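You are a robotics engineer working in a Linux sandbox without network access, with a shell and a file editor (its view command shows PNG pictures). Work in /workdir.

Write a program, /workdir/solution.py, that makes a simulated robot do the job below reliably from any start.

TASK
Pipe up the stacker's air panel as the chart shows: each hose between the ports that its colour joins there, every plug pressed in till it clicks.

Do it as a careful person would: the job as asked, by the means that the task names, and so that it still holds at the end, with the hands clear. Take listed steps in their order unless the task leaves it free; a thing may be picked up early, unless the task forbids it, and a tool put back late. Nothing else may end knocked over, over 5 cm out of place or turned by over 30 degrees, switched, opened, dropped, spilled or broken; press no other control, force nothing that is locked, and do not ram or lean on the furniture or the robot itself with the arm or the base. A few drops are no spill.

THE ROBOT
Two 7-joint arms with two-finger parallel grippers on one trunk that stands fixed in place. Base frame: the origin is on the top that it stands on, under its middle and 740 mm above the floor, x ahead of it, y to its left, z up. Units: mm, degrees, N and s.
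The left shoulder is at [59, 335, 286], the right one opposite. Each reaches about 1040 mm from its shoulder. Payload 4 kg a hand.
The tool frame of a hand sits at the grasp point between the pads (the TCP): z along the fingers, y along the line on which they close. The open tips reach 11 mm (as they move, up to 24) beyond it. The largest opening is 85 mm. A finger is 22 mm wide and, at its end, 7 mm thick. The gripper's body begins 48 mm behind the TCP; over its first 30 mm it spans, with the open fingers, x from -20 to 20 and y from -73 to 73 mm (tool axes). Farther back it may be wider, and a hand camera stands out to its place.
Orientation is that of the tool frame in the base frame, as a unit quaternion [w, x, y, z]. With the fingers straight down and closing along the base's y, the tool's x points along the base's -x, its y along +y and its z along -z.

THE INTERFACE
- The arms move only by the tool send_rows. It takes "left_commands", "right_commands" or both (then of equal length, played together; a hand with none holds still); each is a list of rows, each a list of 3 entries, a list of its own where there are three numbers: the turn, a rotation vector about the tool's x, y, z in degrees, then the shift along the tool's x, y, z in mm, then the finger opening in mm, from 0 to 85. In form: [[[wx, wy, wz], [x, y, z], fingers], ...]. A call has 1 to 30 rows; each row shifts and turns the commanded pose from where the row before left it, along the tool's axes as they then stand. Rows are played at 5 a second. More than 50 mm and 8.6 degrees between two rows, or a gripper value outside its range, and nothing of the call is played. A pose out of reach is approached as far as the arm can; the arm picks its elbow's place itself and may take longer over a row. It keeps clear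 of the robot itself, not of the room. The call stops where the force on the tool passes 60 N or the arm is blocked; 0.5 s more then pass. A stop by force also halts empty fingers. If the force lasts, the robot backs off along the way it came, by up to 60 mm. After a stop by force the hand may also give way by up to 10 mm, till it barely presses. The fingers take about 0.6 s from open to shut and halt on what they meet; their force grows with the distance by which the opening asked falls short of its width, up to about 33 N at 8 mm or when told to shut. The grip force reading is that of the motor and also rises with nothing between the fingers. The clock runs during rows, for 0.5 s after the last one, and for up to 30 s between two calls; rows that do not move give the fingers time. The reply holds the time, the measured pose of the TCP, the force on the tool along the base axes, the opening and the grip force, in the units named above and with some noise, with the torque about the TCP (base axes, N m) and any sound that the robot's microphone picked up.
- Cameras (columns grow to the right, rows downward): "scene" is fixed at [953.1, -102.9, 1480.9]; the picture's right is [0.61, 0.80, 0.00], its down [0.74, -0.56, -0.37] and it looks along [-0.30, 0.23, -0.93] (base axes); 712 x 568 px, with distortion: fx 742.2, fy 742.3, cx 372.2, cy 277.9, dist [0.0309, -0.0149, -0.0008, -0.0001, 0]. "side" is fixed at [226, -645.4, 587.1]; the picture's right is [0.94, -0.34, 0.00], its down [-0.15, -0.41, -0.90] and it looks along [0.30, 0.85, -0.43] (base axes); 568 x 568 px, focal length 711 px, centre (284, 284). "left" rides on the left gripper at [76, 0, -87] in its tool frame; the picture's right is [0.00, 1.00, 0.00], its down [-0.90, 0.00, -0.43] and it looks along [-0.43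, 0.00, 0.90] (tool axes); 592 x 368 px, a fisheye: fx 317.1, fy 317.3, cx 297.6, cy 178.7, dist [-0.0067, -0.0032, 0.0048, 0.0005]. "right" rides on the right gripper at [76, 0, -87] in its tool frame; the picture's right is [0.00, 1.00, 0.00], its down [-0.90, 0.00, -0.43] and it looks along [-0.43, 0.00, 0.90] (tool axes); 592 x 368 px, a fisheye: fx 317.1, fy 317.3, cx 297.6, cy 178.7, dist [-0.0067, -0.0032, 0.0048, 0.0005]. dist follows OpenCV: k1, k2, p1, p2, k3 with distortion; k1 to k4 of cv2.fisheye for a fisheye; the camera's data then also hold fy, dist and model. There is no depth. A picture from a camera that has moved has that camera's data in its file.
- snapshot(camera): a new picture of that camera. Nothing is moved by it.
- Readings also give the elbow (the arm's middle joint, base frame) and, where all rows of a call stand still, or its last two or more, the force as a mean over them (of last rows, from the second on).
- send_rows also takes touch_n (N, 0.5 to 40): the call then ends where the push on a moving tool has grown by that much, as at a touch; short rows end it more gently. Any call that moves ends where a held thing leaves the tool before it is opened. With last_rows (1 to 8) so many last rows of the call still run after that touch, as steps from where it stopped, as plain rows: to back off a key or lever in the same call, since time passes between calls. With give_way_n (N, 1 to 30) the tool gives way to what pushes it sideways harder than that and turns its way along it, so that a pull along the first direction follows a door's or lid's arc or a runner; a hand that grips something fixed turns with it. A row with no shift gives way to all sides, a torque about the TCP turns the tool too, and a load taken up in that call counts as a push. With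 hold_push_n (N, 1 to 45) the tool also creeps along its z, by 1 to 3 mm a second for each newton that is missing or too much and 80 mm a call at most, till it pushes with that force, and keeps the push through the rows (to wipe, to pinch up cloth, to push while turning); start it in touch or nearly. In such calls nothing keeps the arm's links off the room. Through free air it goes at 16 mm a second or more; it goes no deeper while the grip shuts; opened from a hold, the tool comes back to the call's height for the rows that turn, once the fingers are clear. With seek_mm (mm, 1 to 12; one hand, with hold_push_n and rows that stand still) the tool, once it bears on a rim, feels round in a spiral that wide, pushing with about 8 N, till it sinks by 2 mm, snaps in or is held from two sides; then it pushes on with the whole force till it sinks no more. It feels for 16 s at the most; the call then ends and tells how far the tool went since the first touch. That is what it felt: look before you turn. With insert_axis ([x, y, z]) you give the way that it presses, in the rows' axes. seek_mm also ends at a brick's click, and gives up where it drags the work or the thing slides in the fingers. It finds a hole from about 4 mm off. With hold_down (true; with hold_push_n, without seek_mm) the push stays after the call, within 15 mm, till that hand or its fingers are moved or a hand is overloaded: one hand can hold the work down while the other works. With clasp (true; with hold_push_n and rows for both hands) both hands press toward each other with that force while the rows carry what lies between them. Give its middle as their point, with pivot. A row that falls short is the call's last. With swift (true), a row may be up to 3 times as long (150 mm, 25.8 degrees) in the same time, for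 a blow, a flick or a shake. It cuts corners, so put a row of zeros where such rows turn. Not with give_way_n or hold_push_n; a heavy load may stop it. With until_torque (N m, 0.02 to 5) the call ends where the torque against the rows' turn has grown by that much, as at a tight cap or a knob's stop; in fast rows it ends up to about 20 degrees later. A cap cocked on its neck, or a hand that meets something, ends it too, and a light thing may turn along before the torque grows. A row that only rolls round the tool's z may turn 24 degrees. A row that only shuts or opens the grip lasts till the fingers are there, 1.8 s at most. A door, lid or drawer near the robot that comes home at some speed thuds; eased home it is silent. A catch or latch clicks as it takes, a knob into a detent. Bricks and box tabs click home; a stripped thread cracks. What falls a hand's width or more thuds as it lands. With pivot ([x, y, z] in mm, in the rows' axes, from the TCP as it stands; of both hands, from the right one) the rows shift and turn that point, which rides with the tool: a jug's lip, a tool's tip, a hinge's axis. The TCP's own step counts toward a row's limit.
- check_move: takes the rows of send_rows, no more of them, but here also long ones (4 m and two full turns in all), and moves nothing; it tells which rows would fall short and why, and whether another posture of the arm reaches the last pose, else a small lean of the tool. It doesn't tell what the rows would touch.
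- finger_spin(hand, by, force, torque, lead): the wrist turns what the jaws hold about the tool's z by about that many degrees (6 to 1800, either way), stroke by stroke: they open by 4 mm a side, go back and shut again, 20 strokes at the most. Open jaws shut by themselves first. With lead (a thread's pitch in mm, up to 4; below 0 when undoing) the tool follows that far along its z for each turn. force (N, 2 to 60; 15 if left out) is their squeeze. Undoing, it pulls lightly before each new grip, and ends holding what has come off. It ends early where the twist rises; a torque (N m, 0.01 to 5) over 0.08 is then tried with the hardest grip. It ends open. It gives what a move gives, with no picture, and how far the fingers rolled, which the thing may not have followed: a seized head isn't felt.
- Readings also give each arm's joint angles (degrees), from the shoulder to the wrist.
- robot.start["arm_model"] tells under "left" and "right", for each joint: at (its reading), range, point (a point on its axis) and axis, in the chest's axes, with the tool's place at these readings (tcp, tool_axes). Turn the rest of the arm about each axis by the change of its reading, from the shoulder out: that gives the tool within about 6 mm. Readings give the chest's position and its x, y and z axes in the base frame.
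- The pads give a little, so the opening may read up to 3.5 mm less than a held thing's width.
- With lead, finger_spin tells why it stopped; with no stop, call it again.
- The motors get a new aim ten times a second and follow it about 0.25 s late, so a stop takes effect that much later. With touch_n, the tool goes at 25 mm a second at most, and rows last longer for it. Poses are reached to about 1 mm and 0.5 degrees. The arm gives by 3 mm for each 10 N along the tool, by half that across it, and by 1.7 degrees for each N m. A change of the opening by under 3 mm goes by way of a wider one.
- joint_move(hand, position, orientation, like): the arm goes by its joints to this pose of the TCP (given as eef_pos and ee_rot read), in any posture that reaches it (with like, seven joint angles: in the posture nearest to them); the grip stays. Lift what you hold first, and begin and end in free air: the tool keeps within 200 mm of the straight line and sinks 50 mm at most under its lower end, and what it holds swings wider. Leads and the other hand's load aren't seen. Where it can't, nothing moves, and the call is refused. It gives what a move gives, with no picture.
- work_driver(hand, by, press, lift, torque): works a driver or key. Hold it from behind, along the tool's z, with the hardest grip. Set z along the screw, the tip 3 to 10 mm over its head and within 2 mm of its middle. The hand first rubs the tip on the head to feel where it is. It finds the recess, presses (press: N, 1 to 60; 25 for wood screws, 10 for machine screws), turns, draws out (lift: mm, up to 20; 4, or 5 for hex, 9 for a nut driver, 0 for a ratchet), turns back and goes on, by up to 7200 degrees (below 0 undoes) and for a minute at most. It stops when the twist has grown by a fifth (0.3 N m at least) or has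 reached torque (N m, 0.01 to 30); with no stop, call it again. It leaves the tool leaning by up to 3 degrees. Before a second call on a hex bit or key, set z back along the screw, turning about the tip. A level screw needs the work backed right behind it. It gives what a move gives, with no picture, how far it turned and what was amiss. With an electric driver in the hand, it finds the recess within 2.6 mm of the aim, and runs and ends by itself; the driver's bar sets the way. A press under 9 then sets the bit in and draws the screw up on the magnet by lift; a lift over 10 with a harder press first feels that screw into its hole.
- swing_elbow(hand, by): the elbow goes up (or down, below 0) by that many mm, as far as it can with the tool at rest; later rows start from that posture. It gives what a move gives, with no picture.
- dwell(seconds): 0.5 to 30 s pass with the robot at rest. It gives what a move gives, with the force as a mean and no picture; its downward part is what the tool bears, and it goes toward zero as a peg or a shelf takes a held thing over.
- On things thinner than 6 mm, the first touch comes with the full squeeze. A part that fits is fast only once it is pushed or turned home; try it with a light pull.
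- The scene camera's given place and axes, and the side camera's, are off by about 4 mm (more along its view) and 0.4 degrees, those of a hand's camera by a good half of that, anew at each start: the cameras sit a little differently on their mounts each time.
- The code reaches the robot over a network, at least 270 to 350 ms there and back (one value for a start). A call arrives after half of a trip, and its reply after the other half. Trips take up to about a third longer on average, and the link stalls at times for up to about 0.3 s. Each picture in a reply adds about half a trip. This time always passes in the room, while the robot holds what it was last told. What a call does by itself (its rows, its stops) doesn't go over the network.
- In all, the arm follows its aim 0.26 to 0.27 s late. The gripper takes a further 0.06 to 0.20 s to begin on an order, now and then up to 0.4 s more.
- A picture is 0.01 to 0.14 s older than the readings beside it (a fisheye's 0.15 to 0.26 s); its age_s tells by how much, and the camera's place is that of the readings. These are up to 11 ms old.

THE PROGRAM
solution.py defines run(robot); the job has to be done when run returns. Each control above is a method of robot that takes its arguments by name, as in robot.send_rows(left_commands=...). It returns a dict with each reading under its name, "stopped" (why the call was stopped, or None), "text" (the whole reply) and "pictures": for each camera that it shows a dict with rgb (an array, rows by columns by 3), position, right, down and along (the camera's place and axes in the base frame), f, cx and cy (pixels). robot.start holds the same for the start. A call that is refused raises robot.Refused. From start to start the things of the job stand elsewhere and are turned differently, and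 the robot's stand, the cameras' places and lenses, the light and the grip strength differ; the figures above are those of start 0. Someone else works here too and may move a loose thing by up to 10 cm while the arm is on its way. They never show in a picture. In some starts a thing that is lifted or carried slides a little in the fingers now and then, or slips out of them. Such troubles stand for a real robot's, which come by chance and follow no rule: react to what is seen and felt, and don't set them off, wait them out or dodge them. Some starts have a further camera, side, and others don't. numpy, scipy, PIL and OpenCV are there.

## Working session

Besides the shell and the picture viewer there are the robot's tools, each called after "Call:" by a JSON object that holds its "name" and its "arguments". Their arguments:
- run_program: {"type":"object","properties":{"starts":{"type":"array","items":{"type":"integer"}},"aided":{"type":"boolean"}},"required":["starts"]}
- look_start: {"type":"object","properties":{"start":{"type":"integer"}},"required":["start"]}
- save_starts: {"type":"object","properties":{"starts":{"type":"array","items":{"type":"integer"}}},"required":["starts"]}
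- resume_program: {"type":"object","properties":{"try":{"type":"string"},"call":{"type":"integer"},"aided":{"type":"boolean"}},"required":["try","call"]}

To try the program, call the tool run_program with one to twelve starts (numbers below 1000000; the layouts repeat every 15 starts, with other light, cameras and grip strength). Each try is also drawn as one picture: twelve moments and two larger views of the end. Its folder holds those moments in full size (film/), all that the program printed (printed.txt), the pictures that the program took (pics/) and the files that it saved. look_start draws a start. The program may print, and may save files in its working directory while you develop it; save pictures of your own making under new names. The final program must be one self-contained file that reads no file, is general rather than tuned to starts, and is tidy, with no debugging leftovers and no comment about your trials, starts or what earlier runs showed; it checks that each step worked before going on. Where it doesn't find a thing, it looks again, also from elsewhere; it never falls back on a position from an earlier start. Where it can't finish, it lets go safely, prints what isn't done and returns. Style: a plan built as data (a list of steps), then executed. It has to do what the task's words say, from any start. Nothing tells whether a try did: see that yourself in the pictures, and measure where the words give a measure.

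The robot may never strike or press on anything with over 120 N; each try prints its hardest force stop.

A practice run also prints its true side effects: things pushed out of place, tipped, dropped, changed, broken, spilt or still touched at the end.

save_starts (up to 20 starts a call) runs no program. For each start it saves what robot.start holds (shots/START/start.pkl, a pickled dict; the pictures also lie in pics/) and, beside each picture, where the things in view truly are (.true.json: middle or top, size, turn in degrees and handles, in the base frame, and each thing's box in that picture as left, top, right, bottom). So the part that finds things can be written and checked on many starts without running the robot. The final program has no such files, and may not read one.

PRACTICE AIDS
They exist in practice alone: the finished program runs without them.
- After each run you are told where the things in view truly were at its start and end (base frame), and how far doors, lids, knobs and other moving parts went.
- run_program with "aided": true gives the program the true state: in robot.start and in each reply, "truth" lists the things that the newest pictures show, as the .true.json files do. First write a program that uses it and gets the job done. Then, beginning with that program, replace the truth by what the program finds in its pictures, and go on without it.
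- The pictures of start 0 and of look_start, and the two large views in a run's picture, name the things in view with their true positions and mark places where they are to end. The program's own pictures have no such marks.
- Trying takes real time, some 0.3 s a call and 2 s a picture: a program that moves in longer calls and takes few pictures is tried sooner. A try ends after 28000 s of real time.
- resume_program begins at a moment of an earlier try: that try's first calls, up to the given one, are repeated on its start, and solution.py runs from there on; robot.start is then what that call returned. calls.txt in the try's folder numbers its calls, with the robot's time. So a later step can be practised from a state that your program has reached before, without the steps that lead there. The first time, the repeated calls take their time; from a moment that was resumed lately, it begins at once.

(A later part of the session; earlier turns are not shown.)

```bash
cd /workdir/dev; cat src/20_arm* src/30_room*
```

```text
# ---------------------------------------------------------------- the arms

def spin(axis, degrees):
    """Rotation matrices about one fixed axis."""
    k = np.cross(np.eye(3), axis)
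    a = np.radians(degrees)[..., None, None]
    return np.eye(3) + np.sin(a) * k + (1 - np.cos(a)) * (k @ k)


def hand_spheres(opening):
    """Spheres (x, y, z, radius) in the tool frame that cover a hand; the pads come first."""
    h = opening / 2
    tip = finger_reach(opening)
    pads = [(x, s * (h + 3.5), tip - z, 3.7) for s in (-1, 1) for x in (-7.5, 7.5) for z in (3.5, 13, 24)]
    links = [(0, s * y, z, r) for s in (-1, 1) for y, z, r in (
        (h + 9, tip - 44, 12), (h + 20, tip - 52, 14), (h / 2 + 42, -50, 15), (h / 4 + 52, -70, 15),
        (h / 2 + 10, -52, 19), (18, -78, 26))]
    body = [(0, 0, z, 41) for z in (-115, -145, -175, -205, -235)]
    fittings = [(-39, y, z, 14) for y in (-10, 10) for z in (-90, -110)] + [(83, 0, -99, 20), (55, 0, -115, 9)]
    module = [(55, y, -150, 19) for y in (-30, 0, 30)]
    return np.array(pads + links + body + fittings + module)


PADS = 12
HAND_EYE = np.array([76.0, 0.0, -87.0])   # a hand camera's place in the tool frame
HAND_GAZE = np.array([-0.30, 0.0, 0.95])  # the middle of what it sees past the fingers


def finger_reach(opening):
    """How far the finger tips stand out beyond the TCP."""
    return 23.8 - 57.15 * (1 - np.sqrt(1 - ((opening / 2 - 5) / 57.15) ** 2))


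class Arm:
    """The kinematics of one arm, for choosing postures and checking what its links pass."""

    LINK_RADII = np.array([60, 60, 75, 56, 54, 54, 64, 48])
    SWIVELS = np.array([-60, -35, -15, 0, 15, 35, 60])

    def __init__(self, model, chest):
        self.axes = np.array(model["axis"]) @ chest.R.T
        self.joints = chest.points(model["point"])
        self.tool = chest * Pose(np.array(model["tcp"]), np.array(model["tool_axes"]).T)
        self.at = np.array(model["at"])
        self.low, self.high = np.array(model["range"]).T
        _, axes, self.straight = self.chain(np.zeros(7))
        self.signs = np.sign([axes[i, 1 if i % 2 else 2] for i in range(7)])
        self.shoulder = np.append(self.joints[0, :2], self.joints[1, 2])
        self.upper, self.fore = norm(self.joints[3] - self.joints[1]), norm(self.joints[5] - self.joints[3])
        self.hand = norm(self.tool.p - self.joints[5])

    def chain(self, q):
        """The joints' places and axes and the tool's pose at these joint angles."""
        R = np.broadcast_to(np.eye(3), q.shape[:-1] + (3, 3))
        t = np.zeros(q.shape[:-1] + (3,))
        places, axes = [], []
        for i in range(7):
            places.append(R @ self.joints[i] + t)
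            axes.append(R @ self.axes[i])
            R = R @ spin(unit(self.axes[i]), q[..., i] - self.at[i])
            t = places[-1] - R @ self.joints[i]
        return np.stack(places, -2), np.stack(axes, -2), Pose(R @ self.tool.p + t, R @ self.tool.R)

    def links(self, q):
        """The centres of the spheres that cover the links, and the tool's pose."""
        places, _, tool = self.chain(q)
        shoulder, elbow, wrist = places[..., 1, :], places[..., 3, :], places[..., 5, :]
        centres = [shoulder + s * (elbow - shoulder) for s in (0.45, 0.72, 1)]
        centres += [elbow + s * (wrist - elbow) for s in (0.28, 0.52, 0.76, 1)]
        return np.stack(centres + [wrist + 50 * tool.R[..., 2]], -2), tool

    def follow(self, q, goal, steps=3):
        """The joint angles nearest to q that reach the goal, and whether they do."""
        q = np.array(q, float)
        for step in range(steps + 1):
            places, axes, tool = self.chain(q)
            twist = 0.5 * np.cross(tool.R, goal.R, axis=-2).sum(-1)
            miss = np.concatenate([goal.p - tool.p, 300 * twist], -1)
            if step == steps:
                return q, norm(miss) < 3
            J = np.concatenate([np.cross(axes, tool.p[..., None, :] - places), 300 * axes], -1)
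            q += np.degrees(apply(J, np.linalg.solve(transposed(J) @ J + 40 * np.eye(6), miss[..., None])[..., 0]))

    def margin(self, q):
        """Degrees left to the nearest joint limit; a nearly straight elbow counts as one."""
        return np.minimum(np.minimum(q - self.low, self.high - q).min(-1), (q[..., 3] - 12) / 1.5)

    def postures(self, goals, margin=6):
        """The postures that reach the goals, as (index of the goal, joint angles)."""
        index, swivel = grid(np.arange(len(goals.p)), self.SWIVELS)
        reach = (goals.p - self.hand * goals.R[..., 2] - self.shoulder)[index]
        span = norm(reach)
        near = (span < self.upper + self.fore - 3) & (span > 240)
        index, swivel, reach, span = index[near], swivel[near], reach[near], span[near]
        if not len(index):
            return index, np.zeros((0, 7))
        side = frame(reach, UP)
        along = (self.upper ** 2 - self.fore ** 2 + span ** 2) / (2 * span)
        out = np.sqrt(np.maximum(self.upper ** 2 - along ** 2, 1))
        elbow = apply(side, heading(swivel) * out[:, None] + UP * along[:, None])
        y_axis = np.array([0.0, 1.0, 0.0])
        found = []
        for lean in (1, -1):
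            q1, q2 = bearing(lean * elbow), lean * angle_between(elbow, UP)
            R = spin(UP, q1) @ spin(y_axis, q2)
            forearm = apply(transposed(R), reach - elbow)
            q3, q4 = bearing(self.signs[3] * forearm), self.signs[3] * angle_between(forearm, UP)
            rest = transposed(R @ spin(UP, q3) @ spin(y_axis, q4)) @ goals.R[index] @ self.straight.R.T
            for bend in (1, -1):
                q5, q6 = bearing(bend * rest[..., 2]), bend * angle_between(rest[..., 2], UP)
                q7 = bearing((transposed(spin(UP, q5) @ spin(y_axis, q6)) @ rest)[..., 0])
                found.append(wrap(np.stack([q1, q2, q3, q4, q5, q6, q7], -1) * self.signs))
        index, q = np.tile(index, 4), np.concatenate(found)
        keep = self.margin(q) > margin - 4
        index = index[keep]
        q, reached = self.follow(q[keep], goals[index])
        keep = reached & (self.margin(q) > margin)
        return index[keep], q[keep]


# ---------------------------------------------------------------- hoses, and what must not be hit

@dataclass(eq=False)
class Plug:
    """A plug by the middle of its sleeve and its axis toward the nipple."""
    colour: str
    middle: np.ndarray
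    axis: np.ndarray
    match: float = 0.0  # how well it explains the pictures
    port: str = None    # where it is seated
    sides: int = 1      # from how many sides it was seen

    def at(self, along):
        return self.middle + np.multiply.outer(along, self.axis)

    @property
    def lying(self):
        return abs(self.axis[2]) < 0.6

    def frames(self, rolls):
        """Poses with z toward the nipple: x is up at roll 0 if it lies, or at that compass angle if it stands."""
        R = frame(self.axis, UP if self.lying else [1, 0, 0]) @ spin(UP, -np.asarray(rolls, float))
        return Pose(np.broadcast_to(self.middle, R.shape[:-1]), R)


def hose_curves(a, b, sways, count=48):
    """Points along a hose from plug a to plug b; each sway shifts the two handles of its curve."""
    t = np.linspace(0, 1, count)[:, None]
    near, far = 3 * t * (1 - t) ** 2, 3 * t * t * (1 - t)
    back = -SLEEVE_HALF - FERRULE_LENGTH
    chord = ((1 - t) ** 3 + near) * a.at(back) + (far + t ** 3) * b.at(back)
    chord = chord + near * sways[:, None, 0] + far * sways[:, None, 1]
    rise = -near * a.axis - far * b.axis
    handle = np.full((len(sways), 1, 1), 200.0)
    for _ in range(4):
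        length = norm(np.diff(chord + handle * rise, axis=1)).sum(1)
        handle = np.clip(handle + (HOSE_LENGTH - length[:, None, None]) / 1.4, 20, 300)
    return np.maximum(chord + handle * rise, [-np.inf, -np.inf, HOSE_RADIUS])


@dataclass
class Hose:
    colour: str
    plugs: list = field(default_factory=list)
    sway: np.ndarray = field(default_factory=lambda: np.zeros((2, 3)))

    @property
    def seated(self):
        return [plug for plug in self.plugs if plug.port]

    @property
    def loose(self):
        return [plug for plug in self.plugs if not plug.port]

    def other(self, plug):
        return next((p for p in self.plugs if p is not plug), None)

    def curve(self):
        return hose_curves(*self.plugs, self.sway[None])[0] if len(self.plugs) == 2 else np.zeros((0, 3))

    def beads(self, but=None):
        """Rows of (x, y, z, stiffness) that outline it, leaving out one plug and the hose next to that."""
        curve = self.curve()
        stiffness, kept, rows = np.ones(len(curve)), np.ones(len(curve), bool), []
        for plug in self.plugs:
            away = norm(curve - plug.middle)
            if plug is but:
                kept &= away > 60
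                continue
            firm = 8.0 if plug.port else 3.0
            along, angle = grid([-19, -10, -3, 4, 11], np.arange(0, 360, 60))
            ring = (heading(angle) * np.where(along < -SLEEVE_HALF, 2, 5)[:, None]) @ plug.frames(0).R.T
            rows.append(np.insert(plug.at(along) + ring, 3, firm, -1))
            stiffness = np.maximum(stiffness, firm * ramp(away, 110, 20))
        return np.concatenate(rows + [np.column_stack([curve, stiffness])[kept]])


class Cloud:
    """Beads as thick as a hose, and the cost of coming near them."""

    def __init__(self, *beads):
        self.beads = np.concatenate([[[0, 0, -1e3, 0]], *beads])
        self.tree = cKDTree(self.beads[:, :3])

    def cost(self, points, radii, wanted):
        """For sets of spheres along the last axis: about 1 for a touch of a soft hose."""
        far = np.max(radii) + wanted + HOSE_RADIUS
        gap, index = np.full(points.shape[:-1], np.inf), np.zeros(points.shape[:-1], int)
        if len(self.beads) > 1:
            near = ((points > self.beads[1:, :3].min(0) - far) & (points < self.beads[1:, :3].max(0) + far)).all(-1)
            gap[near], index[near] = self.tree.query(points[near], distance_upper_bound=far)
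        return (self.beads[index % len(self.beads), 3] * shortfall(gap - radii - HOSE_RADIUS, wanted)).max(-1)


def shortfall(gap, wanted):
    """Zero for a gap as wide as wanted, one for a touch, and more beyond."""
    return np.maximum(0, 1 - gap / wanted) ** 2


def capsule_gap(points, a, b, radius):
    share = np.clip((points - a) @ (b - a) / ((b - a) @ (b - a)), 0, 1)
    return norm(points - a - share[..., None] * (b - a)) - radius


class Room:
    """All that is known of the surroundings, with distances to it."""

    def __init__(self):
        self.panel = None
        self.chart = None
        self.hoses = {colour: Hose(colour) for colour in COLOURS}
        self.robot = []  # capsules of the mast, the arms' feet and the resting arm

    def port(self, name):
        return self.panel.points(PORTS[name])

    def seated(self, colour, port):
        """The plug as it sits in this port."""
        return Plug(colour, self.port(port) + SLEEVE_HALF * UP, -UP, 1.0, port)

    def cloud(self, but=None):
        """All hoses but the one of this colour."""
        return Cloud(*(hose.beads() for hose in self.hoses.values() if hose.colour != but))

    def edge_gap(self, points):
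        """How far these places are inside the bench's front edge."""
        return self.panel.local(points)[..., 1] - BENCH_EDGE

    def may_hold_plug(self, points):
        """Whether these places are on or over the bench, within reach and not inside anything."""
        inside = (self.edge_gap(points) > -40) & (self.panel.local(points)[..., :2].max(-1) < WALL_DISTANCE)
        free = (self.bench_gap(points + 8 * UP) > 4) & (self.chart is None or self.chart_gap(points) > 0)
        return inside & free & (norm(points) < 1200)

    def bench_gap(self, points):
        """Distances to the bench top and the panel."""
        gap = points[..., 2].copy()
        if self.panel is not None:
            near = (gap < 130) & (norm(points[..., :2] - self.panel.points(PANEL_MIDDLE)[:2]) < 300)
            x, y, z = self.panel.local(points[near]).astype(np.float32).T[..., None]
            b, ports = np.float32(PANEL_BLOCKS.T), np.float32(list(PORTS.values())).T
            flat = np.hypot(np.maximum(0, np.maximum(b[0] - x, x - b[1])), np.maximum(0, np.maximum(b[2] - y, y - b[3])))
            flat = np.hstack([flat, np.maximum(0, np.hypot(x - ports[0], y - ports[1]) - 9)])
            over = z - np.append(b[4], ports[2])
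            gap[near] = np.minimum(gap[near], np.where(flat > 0, np.hypot(flat, np.maximum(over, 0)), over).min(-1))
        return gap

    def ground(self, points):
        """The height of whatever is under a plug that stands at these places."""
        x, y, _ = np.moveaxis(self.panel.local(points), -1, 0)[..., None]
        b = PANEL_BLOCKS.T
        return (b[4] * ((x > b[0] - 4) & (x < b[1] + 4) & (y > b[2] - 4) & (y < b[3] + 4))).max(-1)

    def chart_gap(self, points):
        """Distances to the chart's easel; until it is found, to all places where it could stand."""
        if self.chart is not None:
            foot, half = self.chart, CHART_HALF_WIDTH
        else:
            foot, half = Pose(self.panel.points([0, 225, 0]), self.panel.R), 340
        x, y, z = np.moveaxis(foot.local(points), -1, 0)
        faces = np.stack([np.maximum(z * np.cos(CHART_SLOPE) - y * np.sin(CHART_SLOPE), z - CHART_HEIGHT),
                          np.abs(x) - half, y - CHART_DEPTH], -1)
        return norm(np.maximum(faces, 0)) + np.minimum(faces.max(-1), 0)

    def far_gap(self, points):
        """Distances to the things that are to be given a wide berth."""
        gaps = [capsule_gap(points, *capsule) for capsule in self.robot]
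        if self.panel is not None:
            gaps += [self.chart_gap(points), WALL_DISTANCE - self.panel.local(points)[..., :2].max(-1)]
        return np.min(gaps, 0)
```

```bash
cd /workdir/dev; cat src/40_view* src/45_panel* src/50_plugs*
```

```text
# ---------------------------------------------------------------- pictures

class Mount:
    """What is learnt about one camera: how it really sits, and the colour it gives the bench."""

    def __init__(self, spread):
        self.spread = np.array(spread, float)
        self.tints = []
        self.learn(np.zeros(6))

    def learn(self, error):
        self.error, self.correction = error, small_pose(error)


class View:
    """One picture with the geometry of its camera."""

    def __init__(self, picture, mount, tool=None, opening=None):
        self.mount, self.tool, self.opening = mount, tool, opening
        u, _, v = np.linalg.svd(np.array([picture["right"], picture["down"], picture["along"]], float).T)
        self.given = Pose(np.array(picture["position"], float), u @ v)
        self.f = np.array([picture["f"], picture.get("fy", picture["f"])], float)
        self.centre = np.array([picture["cx"], picture["cy"]], float)
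        self.k = np.array(picture.get("dist", np.zeros(5)), float)
        self.fisheye = picture.get("model") == "fisheye"
        rgb = np.asarray(picture["rgb"], np.float32)
        self.rgb = rgb / self._bench_colour(rgb)
        self.layers = {}
        self.free = self._past_fingers()

    def _bench_colour(self, rgb):
        pixels = rgb[::3, ::3].reshape(-1, 3) + 1
        grey = pixels.mean(1)
        pale = np.ptp(pixels, axis=1) < 0.4 * grey
        low, high = np.percentile(grey[pale], (60, 95))
        colour = np.median(pixels[pale & (grey >= low) & (grey <= high)], 0)
        self.mount.tints.append(colour / colour.mean())
        return (np.median(self.mount.tints, 0) * colour.mean()).astype(np.float32)

    def _past_fingers(self):
        """One where the picture shows the room, zero where it shows the hand that carries the camera."""
        free = np.ones(self.rgb.shape[:2], np.float32)
        if self.tool is not None:
            h, tip = self.opening / 2, finger_reach(self.opening)
            parts = ([(11, h, tip), (11, h + 8, tip), (11, h, tip - 38), (11, h + 15, tip - 38), (11, h + 12, tip - 14)],
                     [(20, h + 2, tip - 40), (14, h + 38, tip - 48), (14, h / 2 + 56, -84), (20, 6, -84)],
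                     [(30, 0, -70), (30, 30, -70), (30, 0, -80), (30, 30, -80)])
            for corners, side in itertools.product(parts, (1, -1)):
                points = self.tool.points([(x * s, y * side, z) for x, y, z in corners for s in (1, -1)])
                cv2.fillConvexPoly(free, cv2.convexHull(self.project(points).round().astype(np.int32)), 0)
        return free

    @property
    def pose(self):
        return self.given * self.mount.correction

    def _distort(self, n):
        k, x, y = self.k, n[..., :1], n[..., 1:]
        r2 = x * x + y * y
        if self.fisheye:
            return n * (1 + r2 * (k[0] + r2 * (k[1] + r2 * (k[2] + r2 * k[3]))))
        skew = np.concatenate([2 * k[2] * x * y + k[3] * (r2 + 2 * x * x), k[2] * (r2 + 2 * y * y) + 2 * k[3] * x * y], -1)
        return n * (1 + r2 * (k[0] + r2 * (k[1] + r2 * k[4]))) + skew

    def project(self, points, pose=None):
        c = (pose or self.pose).local(points)
        if self.fisheye:
            r = np.hypot(c[..., :1], c[..., 1:2]) + 1e-9
            n = c[..., :2] / r * np.minimum(np.arctan2(r, c[..., 2:]), 1.6)
        else:
            n = np.clip(c[..., :2] / np.maximum(c[..., 2:], 1), -1.5, 1.5)
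        return self._distort(n) * self.f + self.centre

    def rays(self, pixels):
        seen = (np.asarray(pixels, float) - self.centre) / self.f
        n = seen.copy()
        for _ in range(6):
            n += seen - self._distort(n)
        r = norm(n)[..., None] + 1e-9
        c = np.concatenate([n * np.sin(r) / r, np.cos(r)] if self.fisheye else [n, np.ones_like(r)], -1)
        return unit(c) @ self.pose.R.T

    def on_level(self, pixels, z):
        """Where these pixels' rays meet the level z."""
        rays, eye = self.rays(pixels), self.pose.p
        return eye + rays * (z - eye[2]) / np.minimum(rays[..., 2:], -1e-3)

    def shows(self, points):
        return self.sample(self.free, points) > 0.99

    def sample(self, layer, points):
        """The layer's values at the places where these points show; zero outside the picture."""
        pixels = self.project(points).astype(np.float32)
        flat = pixels.reshape(-1, 2)
        values = cv2.remap(layer, np.resize(flat, (-(-len(flat) // 1024), 1024, 2)), None, cv2.INTER_LINEAR)
        return values.reshape((-1,) + layer.shape[2:])[:len(flat)].reshape(pixels.shape[:-1] + layer.shape[2:])

    def pixel_size(self, points):
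        """How many mm a pixel spans at these points."""
        return norm(points - self.given.p) / self.f[0]

    def layer(self, colour):
        """How much each pixel looks like this colour, from 0 to 1."""
        if colour not in self.layers:
            self.layers[colour] = likeness(self.rgb, colour) * self.free
        return self.layers[colour]


def likeness(rgb, colour):
    """For colours given as shares of the bench's colour."""
    r, g, b = np.moveaxis(rgb, -1, 0)
    top = rgb.max(-1) + 0.06
    if colour == "blue":
        return ramp((b - np.maximum(r, g)) / top, 0.10, 0.40)
    if colour == "green":
        return ramp((g - r) / top, 0.12, 0.42) * ramp((g - b) / top, 0.0, 0.10)
    if colour == "red":
        return ramp((r - np.maximum(g, b)) / top, 0.15, 0.55) * ramp((g - b) / top, 0.22, 0.12)
    if colour == "black":
        return ramp(top, 0.75, 0.33) * ramp(np.ptp(rgb, axis=-1) / top, 0.45, 0.25)
    golden = ramp((np.minimum(r, g) - b) / top, 0.12, 0.52)
    if colour == "yellow":
        return golden * ramp(g / (r + 0.01), 0.76, 0.86)
    return golden * ramp(g / (r + 0.01), 0.50, 0.62)


def blobs(layer, smallest, largest):
    """The middles of the patches in a layer whose area in pixels lies between these."""
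    _, _, stats, middles = cv2.connectedComponentsWithStats((layer > 0.5).astype(np.uint8))
    area = stats[1:, cv2.CC_STAT_AREA]
    return middles[1:][(area >= smallest) & (area <= largest)]


def peaks(layer, radius, least, most=60):
    """The pixels, strongest first, at which a layer shows a round patch of about this radius."""
    patch = cv2.GaussianBlur(layer, (0, 0), 0.6 * radius) - cv2.GaussianBlur(layer, (0, 0), 1.5 * radius)
    size = 2 * int(np.ceil(radius)) + 1
    rows, cols = np.nonzero((patch >= cv2.dilate(patch, np.ones((size, size), np.uint8))) & (patch > least))
    return np.stack([cols, rows], -1)[np.argsort(-patch[rows, cols])[:most]].astype(float)


# ---------------------------------------------------------------- finding the panel and the chart

def match_pattern(pattern, view, pixels, tolerance):
    """The pose on the bench at which most points of the pattern show at these pixels, and how many do."""
    found = view.on_level(pixels[:60], pattern[:, 2, None, None])[..., :2] @ [1, 1j]
    flat = pattern[:, :2] @ [1, 1j]
    i, j, k, m = grid(*map(np.arange, (len(flat), len(flat), found.shape[1], found.shape[1])))
    want, have = flat[j] - flat[i], found[j, m] - found[i, k]
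    fits = (i < j) & (np.abs(want) > 80) & (np.abs(np.abs(want) - np.abs(have)) < tolerance)
    if not fits.any():
        return None, 0
    rotor = np.exp(1j * np.angle(have[fits] / want[fits]))
    shift = found[i, k][fits] - rotor * flat[i[fits]]
    miss = np.abs((shift[:, None] + rotor[:, None] * flat)[..., None] - found)
    miss = miss[np.maximum(0, 1 - (miss.min(-1) / tolerance) ** 2).sum(-1).argmax()]
    hit = miss.min(-1) < tolerance
    a, b = flat[hit], found[hit, miss.argmin(-1)[hit]]
    yaw = np.angle(np.vdot(a - a.mean(), b - b.mean()))
    shift = b.mean() - np.exp(1j * yaw) * a.mean()
    return level_pose(shift.real, shift.imag, np.degrees(yaw)), int(hit.sum())


def find_panel(view):
    """The panel's rough pose from the pattern of its brass ports, or None."""
    scale = view.f[0] / abs(view.pose.p[2] - 50)
    layer = cv2.morphologyEx(view.layer("brass"), cv2.MORPH_CLOSE, np.ones((3, 3), np.uint8))
    pixels = blobs(layer, 30 * scale ** 2, 700 * scale ** 2)
    pose, count = match_pattern(np.array(list(PORTS.values())), view, pixels, 9.0)
    return pose if count >= 7 else None


def chart_dots(offsets=(0, 0)):
    return (np.array(list(CHART_DOTS.values()))[:, None] + np.reshape(offsets, (-1, 2))) @ CHART_FACE + 2 * UP


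def find_chart(view, distance):
    """The chart's pose from the pattern of its amber dots, or None."""
    pixels = peaks(view.layer("brass"), 6.0 * view.f[0] / distance, 0.15, 45)
    pose, count = match_pattern(chart_dots()[:, 0], view, pixels, 7.0)
    return pose if count >= 7 else None


def read_chart(view, chart):
    """{port: colour} for the dots in plain view, from the colour of the line that leaves each."""
    radius, angle = grid(np.arange(11, 19, 2), np.arange(0, 360, 6))
    colours = {}
    for name, ring in zip(CHART_DOTS, chart_dots(radius[:, None] * heading(angle)[:, :2])):
        points = chart.points(ring)
        strength = {c: np.sort(view.sample(view.layer(c), points))[-10:].mean() for c in COLOURS}
        strength["black"] = min(strength["black"], 0.4)  # a dot's name is black too
        colour = max(strength, key=strength.get)
        if strength[colour] > 0.3 and view.shows(points).all():
            colours[name] = colour
    return colours


def find_mouth(view, guess, reach):
    """The pixel of a port's bore, as a pale or dark disc in a brass ring near the guess, or None."""
    step = 0.4
    offsets = np.arange(-reach - 8, reach + 8.01, step)
    points = guess + np.stack(np.meshgrid(offsets, offsets, [0.0]), -1)[:, :, 0]
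    rgb = view.sample(view.rgb, points)
    brass = (rgb[..., :2].mean(-1) - rgb[..., 2]) / (rgb.max(-1) + 0.15)
    y, x = np.mgrid[-20:21, -20:21] * step
    radius, sector = np.hypot(x, y), np.floor(np.arctan2(y, x) / (np.pi / 4)) % 8

    def mean_over(mask):
        return cv2.matchTemplate(brass, (mask / mask.sum()).astype(np.float32), cv2.TM_CCORR)

    disc = mean_over(radius < 4.6)
    ring = np.array([mean_over((radius > 5.2) & (radius < 7) & (sector == s)) for s in range(8)])
    score = cv2.GaussianBlur(ring.mean(0) - disc, (0, 0), 1.0)
    row, col = np.unravel_index((score + ring.min(0) - disc).argmax(), score.shape)
    rows, cols = np.mgrid[:score.shape[0], :score.shape[1]]
    near = np.hypot(rows - row, cols - col) < 5
    weight = near * np.maximum(0, score - 0.93 * score[near].max())
    if (ring.min(0) - disc)[row, col] < 0.08 or score[row, col] < 0.15:
        return None
    middle = np.array([(weight * cols).sum(), (weight * rows).sum(), 0]) / weight.sum()
    return view.project(points[20, 20] + step * middle)


class Survey:
    """Fits the panel's pose and the cameras' mounting errors to all sightings of its ports."""

    def __init__(self, room, mounts):
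        self.room, self.mounts = room, mounts
        self.sightings = []

    def add(self, view, reach=4.0):
        """Takes in the open ports that this picture shows; returns how many these are."""
        seen = []
        for name in PORTS:
            mouth = self.room.port(name)
            sight = view.pose.p - mouth
            if view.shows(mouth + 9 * heading(np.arange(0, 360, 60))).all() and unit(sight)[2] > 0.5 and norm(sight) < 420:
                pixel = find_mouth(view, mouth, reach)
                if pixel is not None:
                    seen.append((PORTS[name], pixel))
        if len(seen) >= 2:
            self.sightings.append((view, *map(np.array, zip(*seen))))
            self._solve()
        return len(seen)

    def _solve(self):
        mounts = [self.mounts[hand] for hand in HANDS]
        panel = self.room.panel

        def misses(x):
            place = level_pose(*x[:3])
            errors = dict(zip(mounts, x[3:].reshape(-1, 6)))
            fixes = {mount: small_pose(error) for mount, error in errors.items()}
            terms = [(view.project(place.points(ports), view.given * fixes[view.mount]) - pixels).ravel() / 0.5
                     for view, ports, pixels in self.sightings]
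            return np.concatenate(terms + [error / mount.spread for mount, error in errors.items()])

        start = np.concatenate([panel.p[:2], [bearing(panel.R[:, 0])]] + [m.error for m in mounts])
        x = least_squares(misses, start, loss="soft_l1", f_scale=1.5, max_nfev=15).x
        self.room.panel = level_pose(*x[:3])
        for mount, error in zip(mounts, x[3:].reshape(-1, 6)):
            mount.learn(error)


# ---------------------------------------------------------------- finding the plugs

def plug_match(view, colour, middles, axes):
    """How well plugs at these places explain a picture, up to about 1; what is hidden counts for nothing."""
    sight = unit(middles - view.pose.p)
    facing = dot(sight, axes)[:, None, None]
    side = unit(np.cross(axes, sight))[:, None]
    depth = np.cross(axes[:, None], side)
    ahead = np.cross(sight[:, None], side)
    step = np.maximum(1.3, 1.1 * view.pixel_size(middles))[:, None, None]

    # Six parts of four pairs of points each, one point on the plug's colour and one off it: the sleeve's
    # two sides, its two ends where nipple and ferrule leave them free, the hose, and the sleeve's middle.
    across, along = (v[:, None] for v in grid([-1.0, 1.0], [-9.5, -3.0, 3.0, 9.5]))
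    outline, outward = [along * axes[:, None] + SLEEVE_RADIUS * across * side], [across * side]
    end, across = (v[:, None] for v in grid([-1.0, 1.0], [-0.78, -0.65, 0.65, 0.78]))
    bulge = end * np.sqrt(1 - across ** 2) * np.sign(facing)
    outline.append(end * SLEEVE_HALF * axes[:, None] + SLEEVE_RADIUS * (across * side + bulge * depth))
    outward.append(end * ahead)
    outline, outward = np.concatenate(outline, 1), np.concatenate(outward, 1)
    along, across = (v[:, None] for v in grid([-28.0, -35.0], [-1.0, 1.0]))
    hose, flank = along * axes[:, None], across * (HOSE_RADIUS + 2.5 + step) * side
    core = np.array([[-8.0], [-3.0], [3.0], [8.0]]) * axes[:, None]
    front = np.array([[20.0], [24.0], [28.0], [32.0]]) * axes[:, None]
    inside = np.concatenate([outline - step * outward, hose, core], 1)
    outside = np.concatenate([outline + step * outward, hose + flank, front], 1)
    values = view.sample(view.layer(colour) + 2 * view.free, middles[:, None] + np.stack([inside, outside]))
    seen = (values.min(0) >= 1.999).reshape(-1, 6, 4)
    parts = ((values[0] - values[1]).reshape(-1, 6, 4) * seen).sum(-1) / 4
    share = seen.mean(-1)
    worst = np.where(share > 0.4, parts / np.maximum(share, 0.4), 1).min(-1)
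    return 0.65 * parts.mean(-1) + 0.35 * worst * share.mean(-1)


def total_match(views, colour, middles, axes):
    return np.mean([plug_match(view, colour, middles, axes) for view in views], 0)


def fit_lying(views, plug, height, mm=3.0, degrees=8.0):
    """The plug that lies flat at this height near the given one and explains the pictures best."""
    def unpack(x):
        return np.insert(x[..., :2], 2, height, -1), heading(x[..., 2])

    x, match = anneal(lambda x: total_match(views, plug.colour, *unpack(x)),
                      [*plug.middle[:2], bearing(plug.axis)], [mm, mm, degrees], 9, 60)
    return Plug(plug.colour, *unpack(x), match)


def fit_free(views, plug, mm=4.0, degrees=10.0):
    """The same for a plug at any height and slope."""
    R = frame(plug.axis, RNG.standard_normal(3))

    def unpack(x):
        return plug.middle + x[..., :3], unit(np.insert(np.radians(x[..., 3:]), 2, 1.0, -1) @ R.T)

    x, match = anneal(lambda x: total_match(views, plug.colour, *unpack(x)), np.zeros(5), [mm] * 3 + [degrees] * 2, 16)
    return Plug(plug.colour, *unpack(x), match)


def distinct(plugs, apart=14.0):
    """The best matching plugs first, without those that would be inside a better one."""
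    kept = []
    for plug in sorted(plugs, key=lambda p: -p.match):
        if all(norm(plug.middle - other.middle) > apart for other in kept):
            kept.append(plug)
    return kept


def spot_lying(view, colour, room, most=6):
    """The plugs that seem to lie on the bench in one picture, the likeliest first."""
    size = abs(view.pose.p[2]) / view.f[0] * 1.15
    pixels = peaks(view.layer(colour), SLEEVE_RADIUS / size, 0.1, 150)
    middles = view.on_level(pixels, SLEEVE_RADIUS)
    middles = middles[room.may_hold_plug(middles)]
    if not len(middles):
        return []
    index, yaw, along = grid(np.arange(len(middles)), np.arange(0, 360, 15), [-4, 0, 4])
    middles, axes = middles[index] + along[:, None] * heading(yaw), heading(yaw)
    match = plug_match(view, colour, middles, axes)
    rough = distinct([Plug(colour, middles[i], axes[i], match[i]) for i in np.argsort(-match)[:200]])
    return distinct([fit_lying([view], plug, SLEEVE_RADIUS) for plug in rough[:most]])


def spot_anywhere(view, colour, allowed, most=3):
    """The plugs, at any height and slope, that one picture seems to show at allowed places."""
    pixels = np.concatenate([peaks(view.layer(colour), radius, 0.12, 25) for radius in (7, 11, 17)])
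    middles = (view.pose.p + np.geomspace(95, 460, 13)[:, None, None] * view.rays(pixels)).reshape(-1, 3)
    middles = middles[allowed(middles)]
    if not len(middles):
        return []
    slopes = [(0, 1), (18, 6), (42, 10), (66, 14), (90, 20), (118, 12), (150, 6)]
    axes = np.concatenate([heading(np.arange(n) * 360 / n) * np.sin(np.radians(s)) - UP * np.cos(np.radians(s))
                           for s, n in slopes])
    i, j = grid(np.arange(len(middles)), np.arange(len(axes)))
    match = plug_match(view, colour, middles[i], axes[j])
    rough = distinct([Plug(colour, middles[i[k]], axes[j[k]], match[k]) for k in np.argsort(-match)[:300]], 30)
    return [settle([view], fit_free([view], plug, 6, 15)) for plug in rough[:most]]


def triangulate(views, plug):
    """Refits a plug that the last picture shows, with those earlier pictures that show it in the same place."""
    view = views[-1]
    sight = unit(plug.middle - view.pose.p)
    mirrored = plug.axis - 2 * (plug.axis @ sight) * sight
    shift, share = grid(np.linspace(-0.13, 0.13, 21) * norm(plug.middle - view.pose.p), np.linspace(-0.3, 1.3, 9))
    middles = plug.middle + shift[:, None] * sight
    axes = unit(plug.axis + share[:, None] * (mirrored - plug.axis))
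    matches = np.array([plug_match(other, plug.colour, middles, axes) for other in views])
    best = matches.clip(0.2).sum(0).argmax()
    agreeing = [other for other, match in zip(views[:-1], matches[:, best]) if match > 0.3]
    if not agreeing:
        return plug
    refit = settle(agreeing + [view], Plug(plug.colour, middles[best], axes[best]))
    matches = [plug_match(other, plug.colour, refit.middle[None], refit.axis[None])[0] for other in [*agreeing, view]]
    if matches[-1] < plug.match - 0.12 or max(matches[:-1]) < 0.45:
        return plug
    refit.match = max(matches)
    refit.sides = 1 + any(angle_between(refit.middle - other.pose.p, sight) > 22 for other in agreeing)
    return refit


def settle(views, plug):
    """Fits a plug to the pictures; as lying flat on the bench or the plate if they don't tell otherwise."""
    best = fit_free(views, plug)
    if abs(best.axis[2]) < 0.4 and best.middle[2] < 32:
        eye = views[-1].pose.p
        for height in (SLEEVE_RADIUS, SLEEVE_RADIUS + PANEL_BLOCKS[0, 4]):
            middle = eye + (best.middle - eye) * (height - eye[2]) / (best.middle[2] - eye[2])
            flat = fit_lying(views, Plug(plug.colour, middle, best.axis), height)
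            if flat.match > best.match - 0.04:
                return flat
    return best


def fit_sway(views, hose):
    """Bends the model of a hose between its two plugs to where the pictures show it."""
    layers = [cv2.GaussianBlur(view.layer(hose.colour), (0, 0), 1.5)
              - cv2.GaussianBlur(view.layer(hose.colour), (0, 0), 3.0 / view.pixel_size(hose.plugs[0].middle) + 4)
              for view in views]

    def score(x):
        curves = hose_curves(*hose.plugs, x.reshape(-1, 2, 3))
        match = [view.sample(layer, curves).clip(0, 0.3).mean(-1) for view, layer in zip(views, layers)]
        return np.mean(match, 0) / 0.3 - 0.05 * (x ** 2).mean(-1) / 50 ** 2

    hose.sway = anneal(score, np.zeros(6), [45, 45, 5] * 2, 10, 240)[0].reshape(2, 3)
```

```bash
cd /workdir/dev; cat src/60_rig* src/65_route*
```

```text
# ---------------------------------------------------------------- driving the robot

class Rig:
    """The robot's controls and its latest readings."""

    def __init__(self, robot):
        self.robot, self.now = robot, robot.start
        chest = Pose(np.array(self.now["chest position"]), np.array(self.now["chest axes"]).T)
        self.arms = {hand: Arm(self.now["arm_model"][hand], chest) for hand in HANDS}
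        self.mounts = {hand: Mount([2.5, 2.5, 4.0, 0.3, 0.3, 0.3]) for hand in HANDS}
        self.mounts["scene"] = Mount([6.0] * 3 + [0.5] * 3)
        self.opening = {hand: 85.0 for hand in HANDS}
        self.home = {hand: self.pose(hand) for hand in HANDS}
        self.snaps = 0

    def call(self, control, **arguments):
        try:
            self.now = getattr(self.robot, control)(**arguments)
        except self.robot.Refused as refusal:
            raise Setback(f"{control} was refused: {refusal}") from refusal
        heard = str(self.now.get("heard", ""))
        self.snaps += "snap" in heard or "click" in heard
        return self.now["stopped"]

    def pose(self, hand):
        w, x, y, z = self.now[hand + "_ee_rot"]
        return Pose(np.array(self.now[hand + "_eef_pos"]), Rotation.from_quat([x, y, z, w]).as_matrix())

    def joints(self, hand):
        return np.array(self.now[hand + "_joint angles"])

    def width(self, hand):
        return self.now[hand + "_grip_width"]

    def force(self, hand):
        return np.array(self.now.get(hand + "_mean force", self.now[hand + "_contact_force"]))

    def look(self, camera):
        picture = self.robot.snapshot(camera=camera)["pictures"][camera]
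        hand = (self.pose(camera), self.width(camera)) if camera in HANDS else ()
        return View(picture, self.mounts[camera], *hand)

    def move(self, hand, *goals, mm=25.0, degrees=6.0, opening=None, **options):
        """Takes the tool straight from goal to goal; returns why it was stopped, or None."""
        if opening is not None:
            self.opening[hand] = float(opening)
        way = steps_through([self.pose(hand), *goals], mm, degrees)
        steps = way[:-1].inverse() * way[1:]
        rows = [[w.tolist(), s.tolist(), self.opening[hand]] for w, s in zip(turn_of(steps.R), steps.p)]
        for first in range(0, len(rows), 30):
            stopped = self.call("send_rows", **{hand + "_commands": rows[first:first + 30]}, **options)
            if stopped:
                return stopped
        return None

    def stay(self, hand, rows=1, opening=None, **options):
        """Rows that leave the tool where it is, to work the fingers or to press."""
        if opening is not None:
            self.opening[hand] = float(opening)
        still = [[[0, 0, 0], [0, 0, 0], self.opening[hand]]] * rows
        return self.call("send_rows", **{hand + "_commands": still}, **options)

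    def swing(self, hand, q, goal=None):
        """Takes the arm by its joints to this posture."""
        goal = goal or self.arms[hand].chain(q)[2]
        x, y, z, w = Rotation.from_matrix(goal.R).as_quat()
        stopped = self.call("joint_move", hand=hand, position=goal.p.tolist(), orientation=[w, x, y, z], like=q.tolist())
        if stopped:
            raise Setback(f"the {hand} arm was stopped on its way: {stopped}")


# ---------------------------------------------------------------- getting about

BLOCKED = 1000.0  # costs are in seconds' worth; this one means that it can't be done


class Pilot:
    """Moves one arm at a time through the room without hitting anything."""

    def __init__(self, rig, room):
        self.rig, self.room = rig, room

    def take_stock(self, hand=None, carried=None):
        """Makes obstacles of the robot, of the other arm if a hand is named, and of all hoses not carried."""
        capsules = [(0 * UP, 900 * UP, 28), (np.array([-60.0, 0, 60]), 60 * UP, 70)]
        for arm in self.rig.arms.values():
            capsules += [(arm.shoulder * [1, 1, 0], arm.shoulder - 60 * UP, 48),
                         (arm.shoulder - 40 * UP, arm.shoulder, 72)]
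        if hand is not None:
            places, _, tool = self.rig.arms[other_hand(hand)].chain(self.rig.joints(other_hand(hand)))
            capsules += [(places[1], places[3], 72), (places[3], places[5], 68), (places[5], tool.backed(30).p, 95)]
        self.room.robot, self.cloud = capsules, self.room.cloud(carried)

    def link_gaps(self, hand, q):
        """How near the arm's links come to hard things, the links' centres and the tool's pose."""
        arm = self.rig.arms[hand]
        links, tool = arm.links(q)
        hard = (np.minimum(self.room.far_gap(links), links[..., 2] - 70) - arm.LINK_RADII).min(-1)
        own = np.min([norm(tool.backed(back).p[..., None, :] - links[..., :2, :]).min(-1) for back in (0, 100, 200)], 0)
        return np.minimum(hard, own - 150), links, tool

    def posture_cost(self, hand, q, hoses=True):
        """The cost of working in these postures."""
        arm = self.rig.arms[hand]
        hard, links, _ = self.link_gaps(hand, q)
        margin = arm.margin(q)
        cost = 5 * shortfall(margin, 28) + 6 * shortfall(hard, 50) + BLOCKED * ((hard < 8) | (margin < 3))
        return cost + (2 * self.cloud.cost(links, arm.LINK_RADII, 25) if hoses else 0)

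    def trace(self, hand, q, poses):
        """Follows the straight way through the poses from each posture: where it ends, and its worst cost."""
        way, cost = steps_through(poses, 35, 12), np.zeros(len(q))
        for goal in (way[i] for i in range(len(way.p))):
            q, reached = self.rig.arms[hand].follow(q, goal)
            cost = np.maximum(cost, self.posture_cost(hand, q) + BLOCKED * ~reached)
        return q, cost

    def _hazard(self, hand, q, load=None):
        """For postures on the way: the gap to hard things and a cost for coming near hoses."""
        hard, links, tool = self.link_gaps(hand, q)
        spheres = hand_spheres(max(self.rig.width(hand), 16))
        points = tool.points(spheres[:, :3])
        gaps = np.minimum(self.room.bench_gap(points), self.room.far_gap(points)) - spheres[:, 3]
        soft = np.maximum(self.cloud.cost(points, spheres[:, 3], 35), self.cloud.cost(links, Arm.LINK_RADII, 35))
        return np.minimum(hard, gaps.min(-1)), soft + (0 if load is None else load(tool))

    def _rate(self, hand, routes, load):
        """The cost of routes that go by the joints from posture to posture."""
        legs = np.diff(routes, axis=1)
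        seconds = np.abs(legs).max(-1) / 19
        share = np.linspace(0, 1, int(np.clip(3 * seconds.max(), 8, 24)))[:, None]
        hard, soft = self._hazard(hand, routes[:, :-1, None] + share * legs[:, :, None], load)
        least = np.minimum(18, np.minimum(hard[:, 0, 0], hard[:, -1, -1]) - 3)
        cost = (1.3 + seconds * (1 + (8 * soft + 6 * shortfall(hard, 50)).mean(-1))).sum(-1) + 10 * soft.max((1, 2))
        return cost + BLOCKED * (hard.min((1, 2)) < least)

    def _detours(self, hand, start, end):
        """Sets of routes that go up and over, and then ever wider at random."""
        arm = self.rig.arms[hand]
        share, lift = grid([0, 0.25, 0.5, 0.75, 1], [50, 110, 180, 260])
        via = start + share[:, None] * (end - start)
        tools = arm.chain(via)[2]
        inward = unit((arm.shoulder - tools.p) * [1, 1, 0]) * ramp(norm(tools.p - arm.shoulder), 600, 900)[:, None]
        for part in (0.35, 0.7, 1.0):
            via = arm.follow(via, tools.shifted(part * lift[:, None] * (UP + 0.6 * inward)))[0]
        yield via[:, None]
        first, second = grid(np.arange(8), np.arange(12, 20))
        yield np.stack([via[first], via[second]], 1)
        for stops, spread in ((1, 15), (2, 15), (2, 30), (3, 35)):
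            shares = np.sort(RNG.beta(*[(2, 0.6, 0.8)[stops - 1]] * 2, (40, stops)), axis=1)[..., None]
            scatter = spread * RNG.standard_normal((40, stops, 7)) * [0.5, 0.3, 0.5, 0.6, 1, 1, 1]
            via = start + shares * (end - start) + scatter
            via[..., 1] -= np.sign(via[..., 1]) * RNG.uniform(5, 35, (40, 1))
            yield via

    def route(self, hand, start, end, load=None):
        """The cheapest way found between two postures: its cost and the postures to pass."""
        arm = self.rig.arms[hand]
        best = np.array([start, end])
        best_cost = self._rate(hand, best[None], load)[0]
        for effort, via in enumerate(self._detours(hand, start, end)):
            if best_cost < np.abs(end - start).max() / 19 + 5 + 3 * effort:
                break
            via = np.clip(via, np.maximum(arm.low + 6, [-999, -999, -999, 22, -999, -999, -999]), arm.high - 6)
            routes = np.concatenate([np.tile(start, (len(via), 1, 1)), via, np.tile(end, (len(via), 1, 1))], 1)
            costs = self._rate(hand, routes, load)
            if costs.min() < best_cost:
                best, best_cost = routes[costs.argmin()], costs.min()
        return best_cost, best

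    def _legs(self, hand, start, end):
        """Splits a move by the joints into parts in which the tool strays little."""
        places = self.rig.arms[hand].chain(line(start, end, 15))[2].p
        strays = capsule_gap(places, places[0], places[-1] + 1e-3, 0).max()
        sinks = min(places[0, 2], places[-1, 2]) - places[:, 2].min()
        if strays < 150 and sinks < 35:
            return [end]
        middle = (start + end) / 2
        return self._legs(hand, start, middle) + self._legs(hand, middle, end)

    def travel_time(self, hand, q):
        return np.abs(q - self.rig.joints(hand)).max(-1) / 19

    def travel(self, hand, postures, costs, goals=None, load=None):
        """Goes to the posture for which its own cost and that of the way are least; returns its index."""
        start = self.rig.joints(hand)
        floor = costs + self.travel_time(hand, postures)
        index = np.argsort(floor)[:min(24, np.sum(costs < BLOCKED))]
        if not len(index):
            raise Setback(f"the {hand} arm can't get there")
        direct = self._rate(hand, np.stack([np.tile(start, (len(index), 1)), postures[index]], 1), load)
        best = (BLOCKED, None, None)
        for i in index[np.argsort(floor[index] + np.minimum(direct / 4, 12))][:5]:
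            if best[0] > floor[i] + 8:
                cost, way = self.route(hand, start, postures[i], load)
                best = min(best, (cost + costs[i], i, way), key=lambda found: found[0])
        cost, i, way = best
        if cost >= BLOCKED:
            raise Setback(f"no free way for the {hand} arm")
        stops = [q for a, b in itertools.pairwise(way) for q in self._legs(hand, a, b)]
        for q in stops[:-1]:
            self.rig.swing(hand, q)
        self.rig.swing(hand, stops[-1], None if goals is None else goals[i])
        return i

    def stand_at(self, hand, tools, costs=0.0):
        """Takes the empty hand to the handiest of these poses that is well clear of everything."""
        self.take_stock(hand)
        index, q = self.rig.arms[hand].postures(tools, 10)
        costs = np.broadcast_to(costs, len(tools.p))[index] + 3 * shortfall(self.rig.arms[hand].margin(q), 30)
        keep = np.argsort(costs + self.travel_time(hand, q))[:400]
        hard, soft = self._hazard(hand, q[keep])
        self.travel(hand, q[keep], costs[keep] + 30 * soft + 6 * shortfall(hard, 60) + BLOCKED * (hard < 22))

    def look_at(self, hand, target, distances, elevations, azimuths=range(0, 360, 30), rate=None):
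        """Takes a picture of the target with the hand's camera, from the handiest of these sides."""
        distance, elevation, azimuth, roll = grid(distances, elevations, azimuths, np.arange(0, 360, 45))
        out = heading(azimuth) * np.cos(np.radians(elevation))[:, None] + UP * np.sin(np.radians(elevation))[:, None]
        eyes = Pose(target + distance[:, None] * out, frame(-out, heading(azimuth + 90)) @ spin(UP, roll))
        tools = eyes * Pose(HAND_EYE, frame(HAND_GAZE, [0, 1, 0])).inverse()
        tools = tools[(tools.R[:, 2, 2] < -0.25) & (tools.p[:, 2] > 60)]
        self.stand_at(hand, tools, 0.0 if rate is None else rate(tools))
        return self.rig.look(hand)

    def park(self, hand):
        """Takes the arm back to about where it began, or above that."""
        self.stand_at(hand, self.rig.home[hand].shifted(np.array([[0], [70], [140], [210]]) * UP), [1.5, 1, 0, 0])
```

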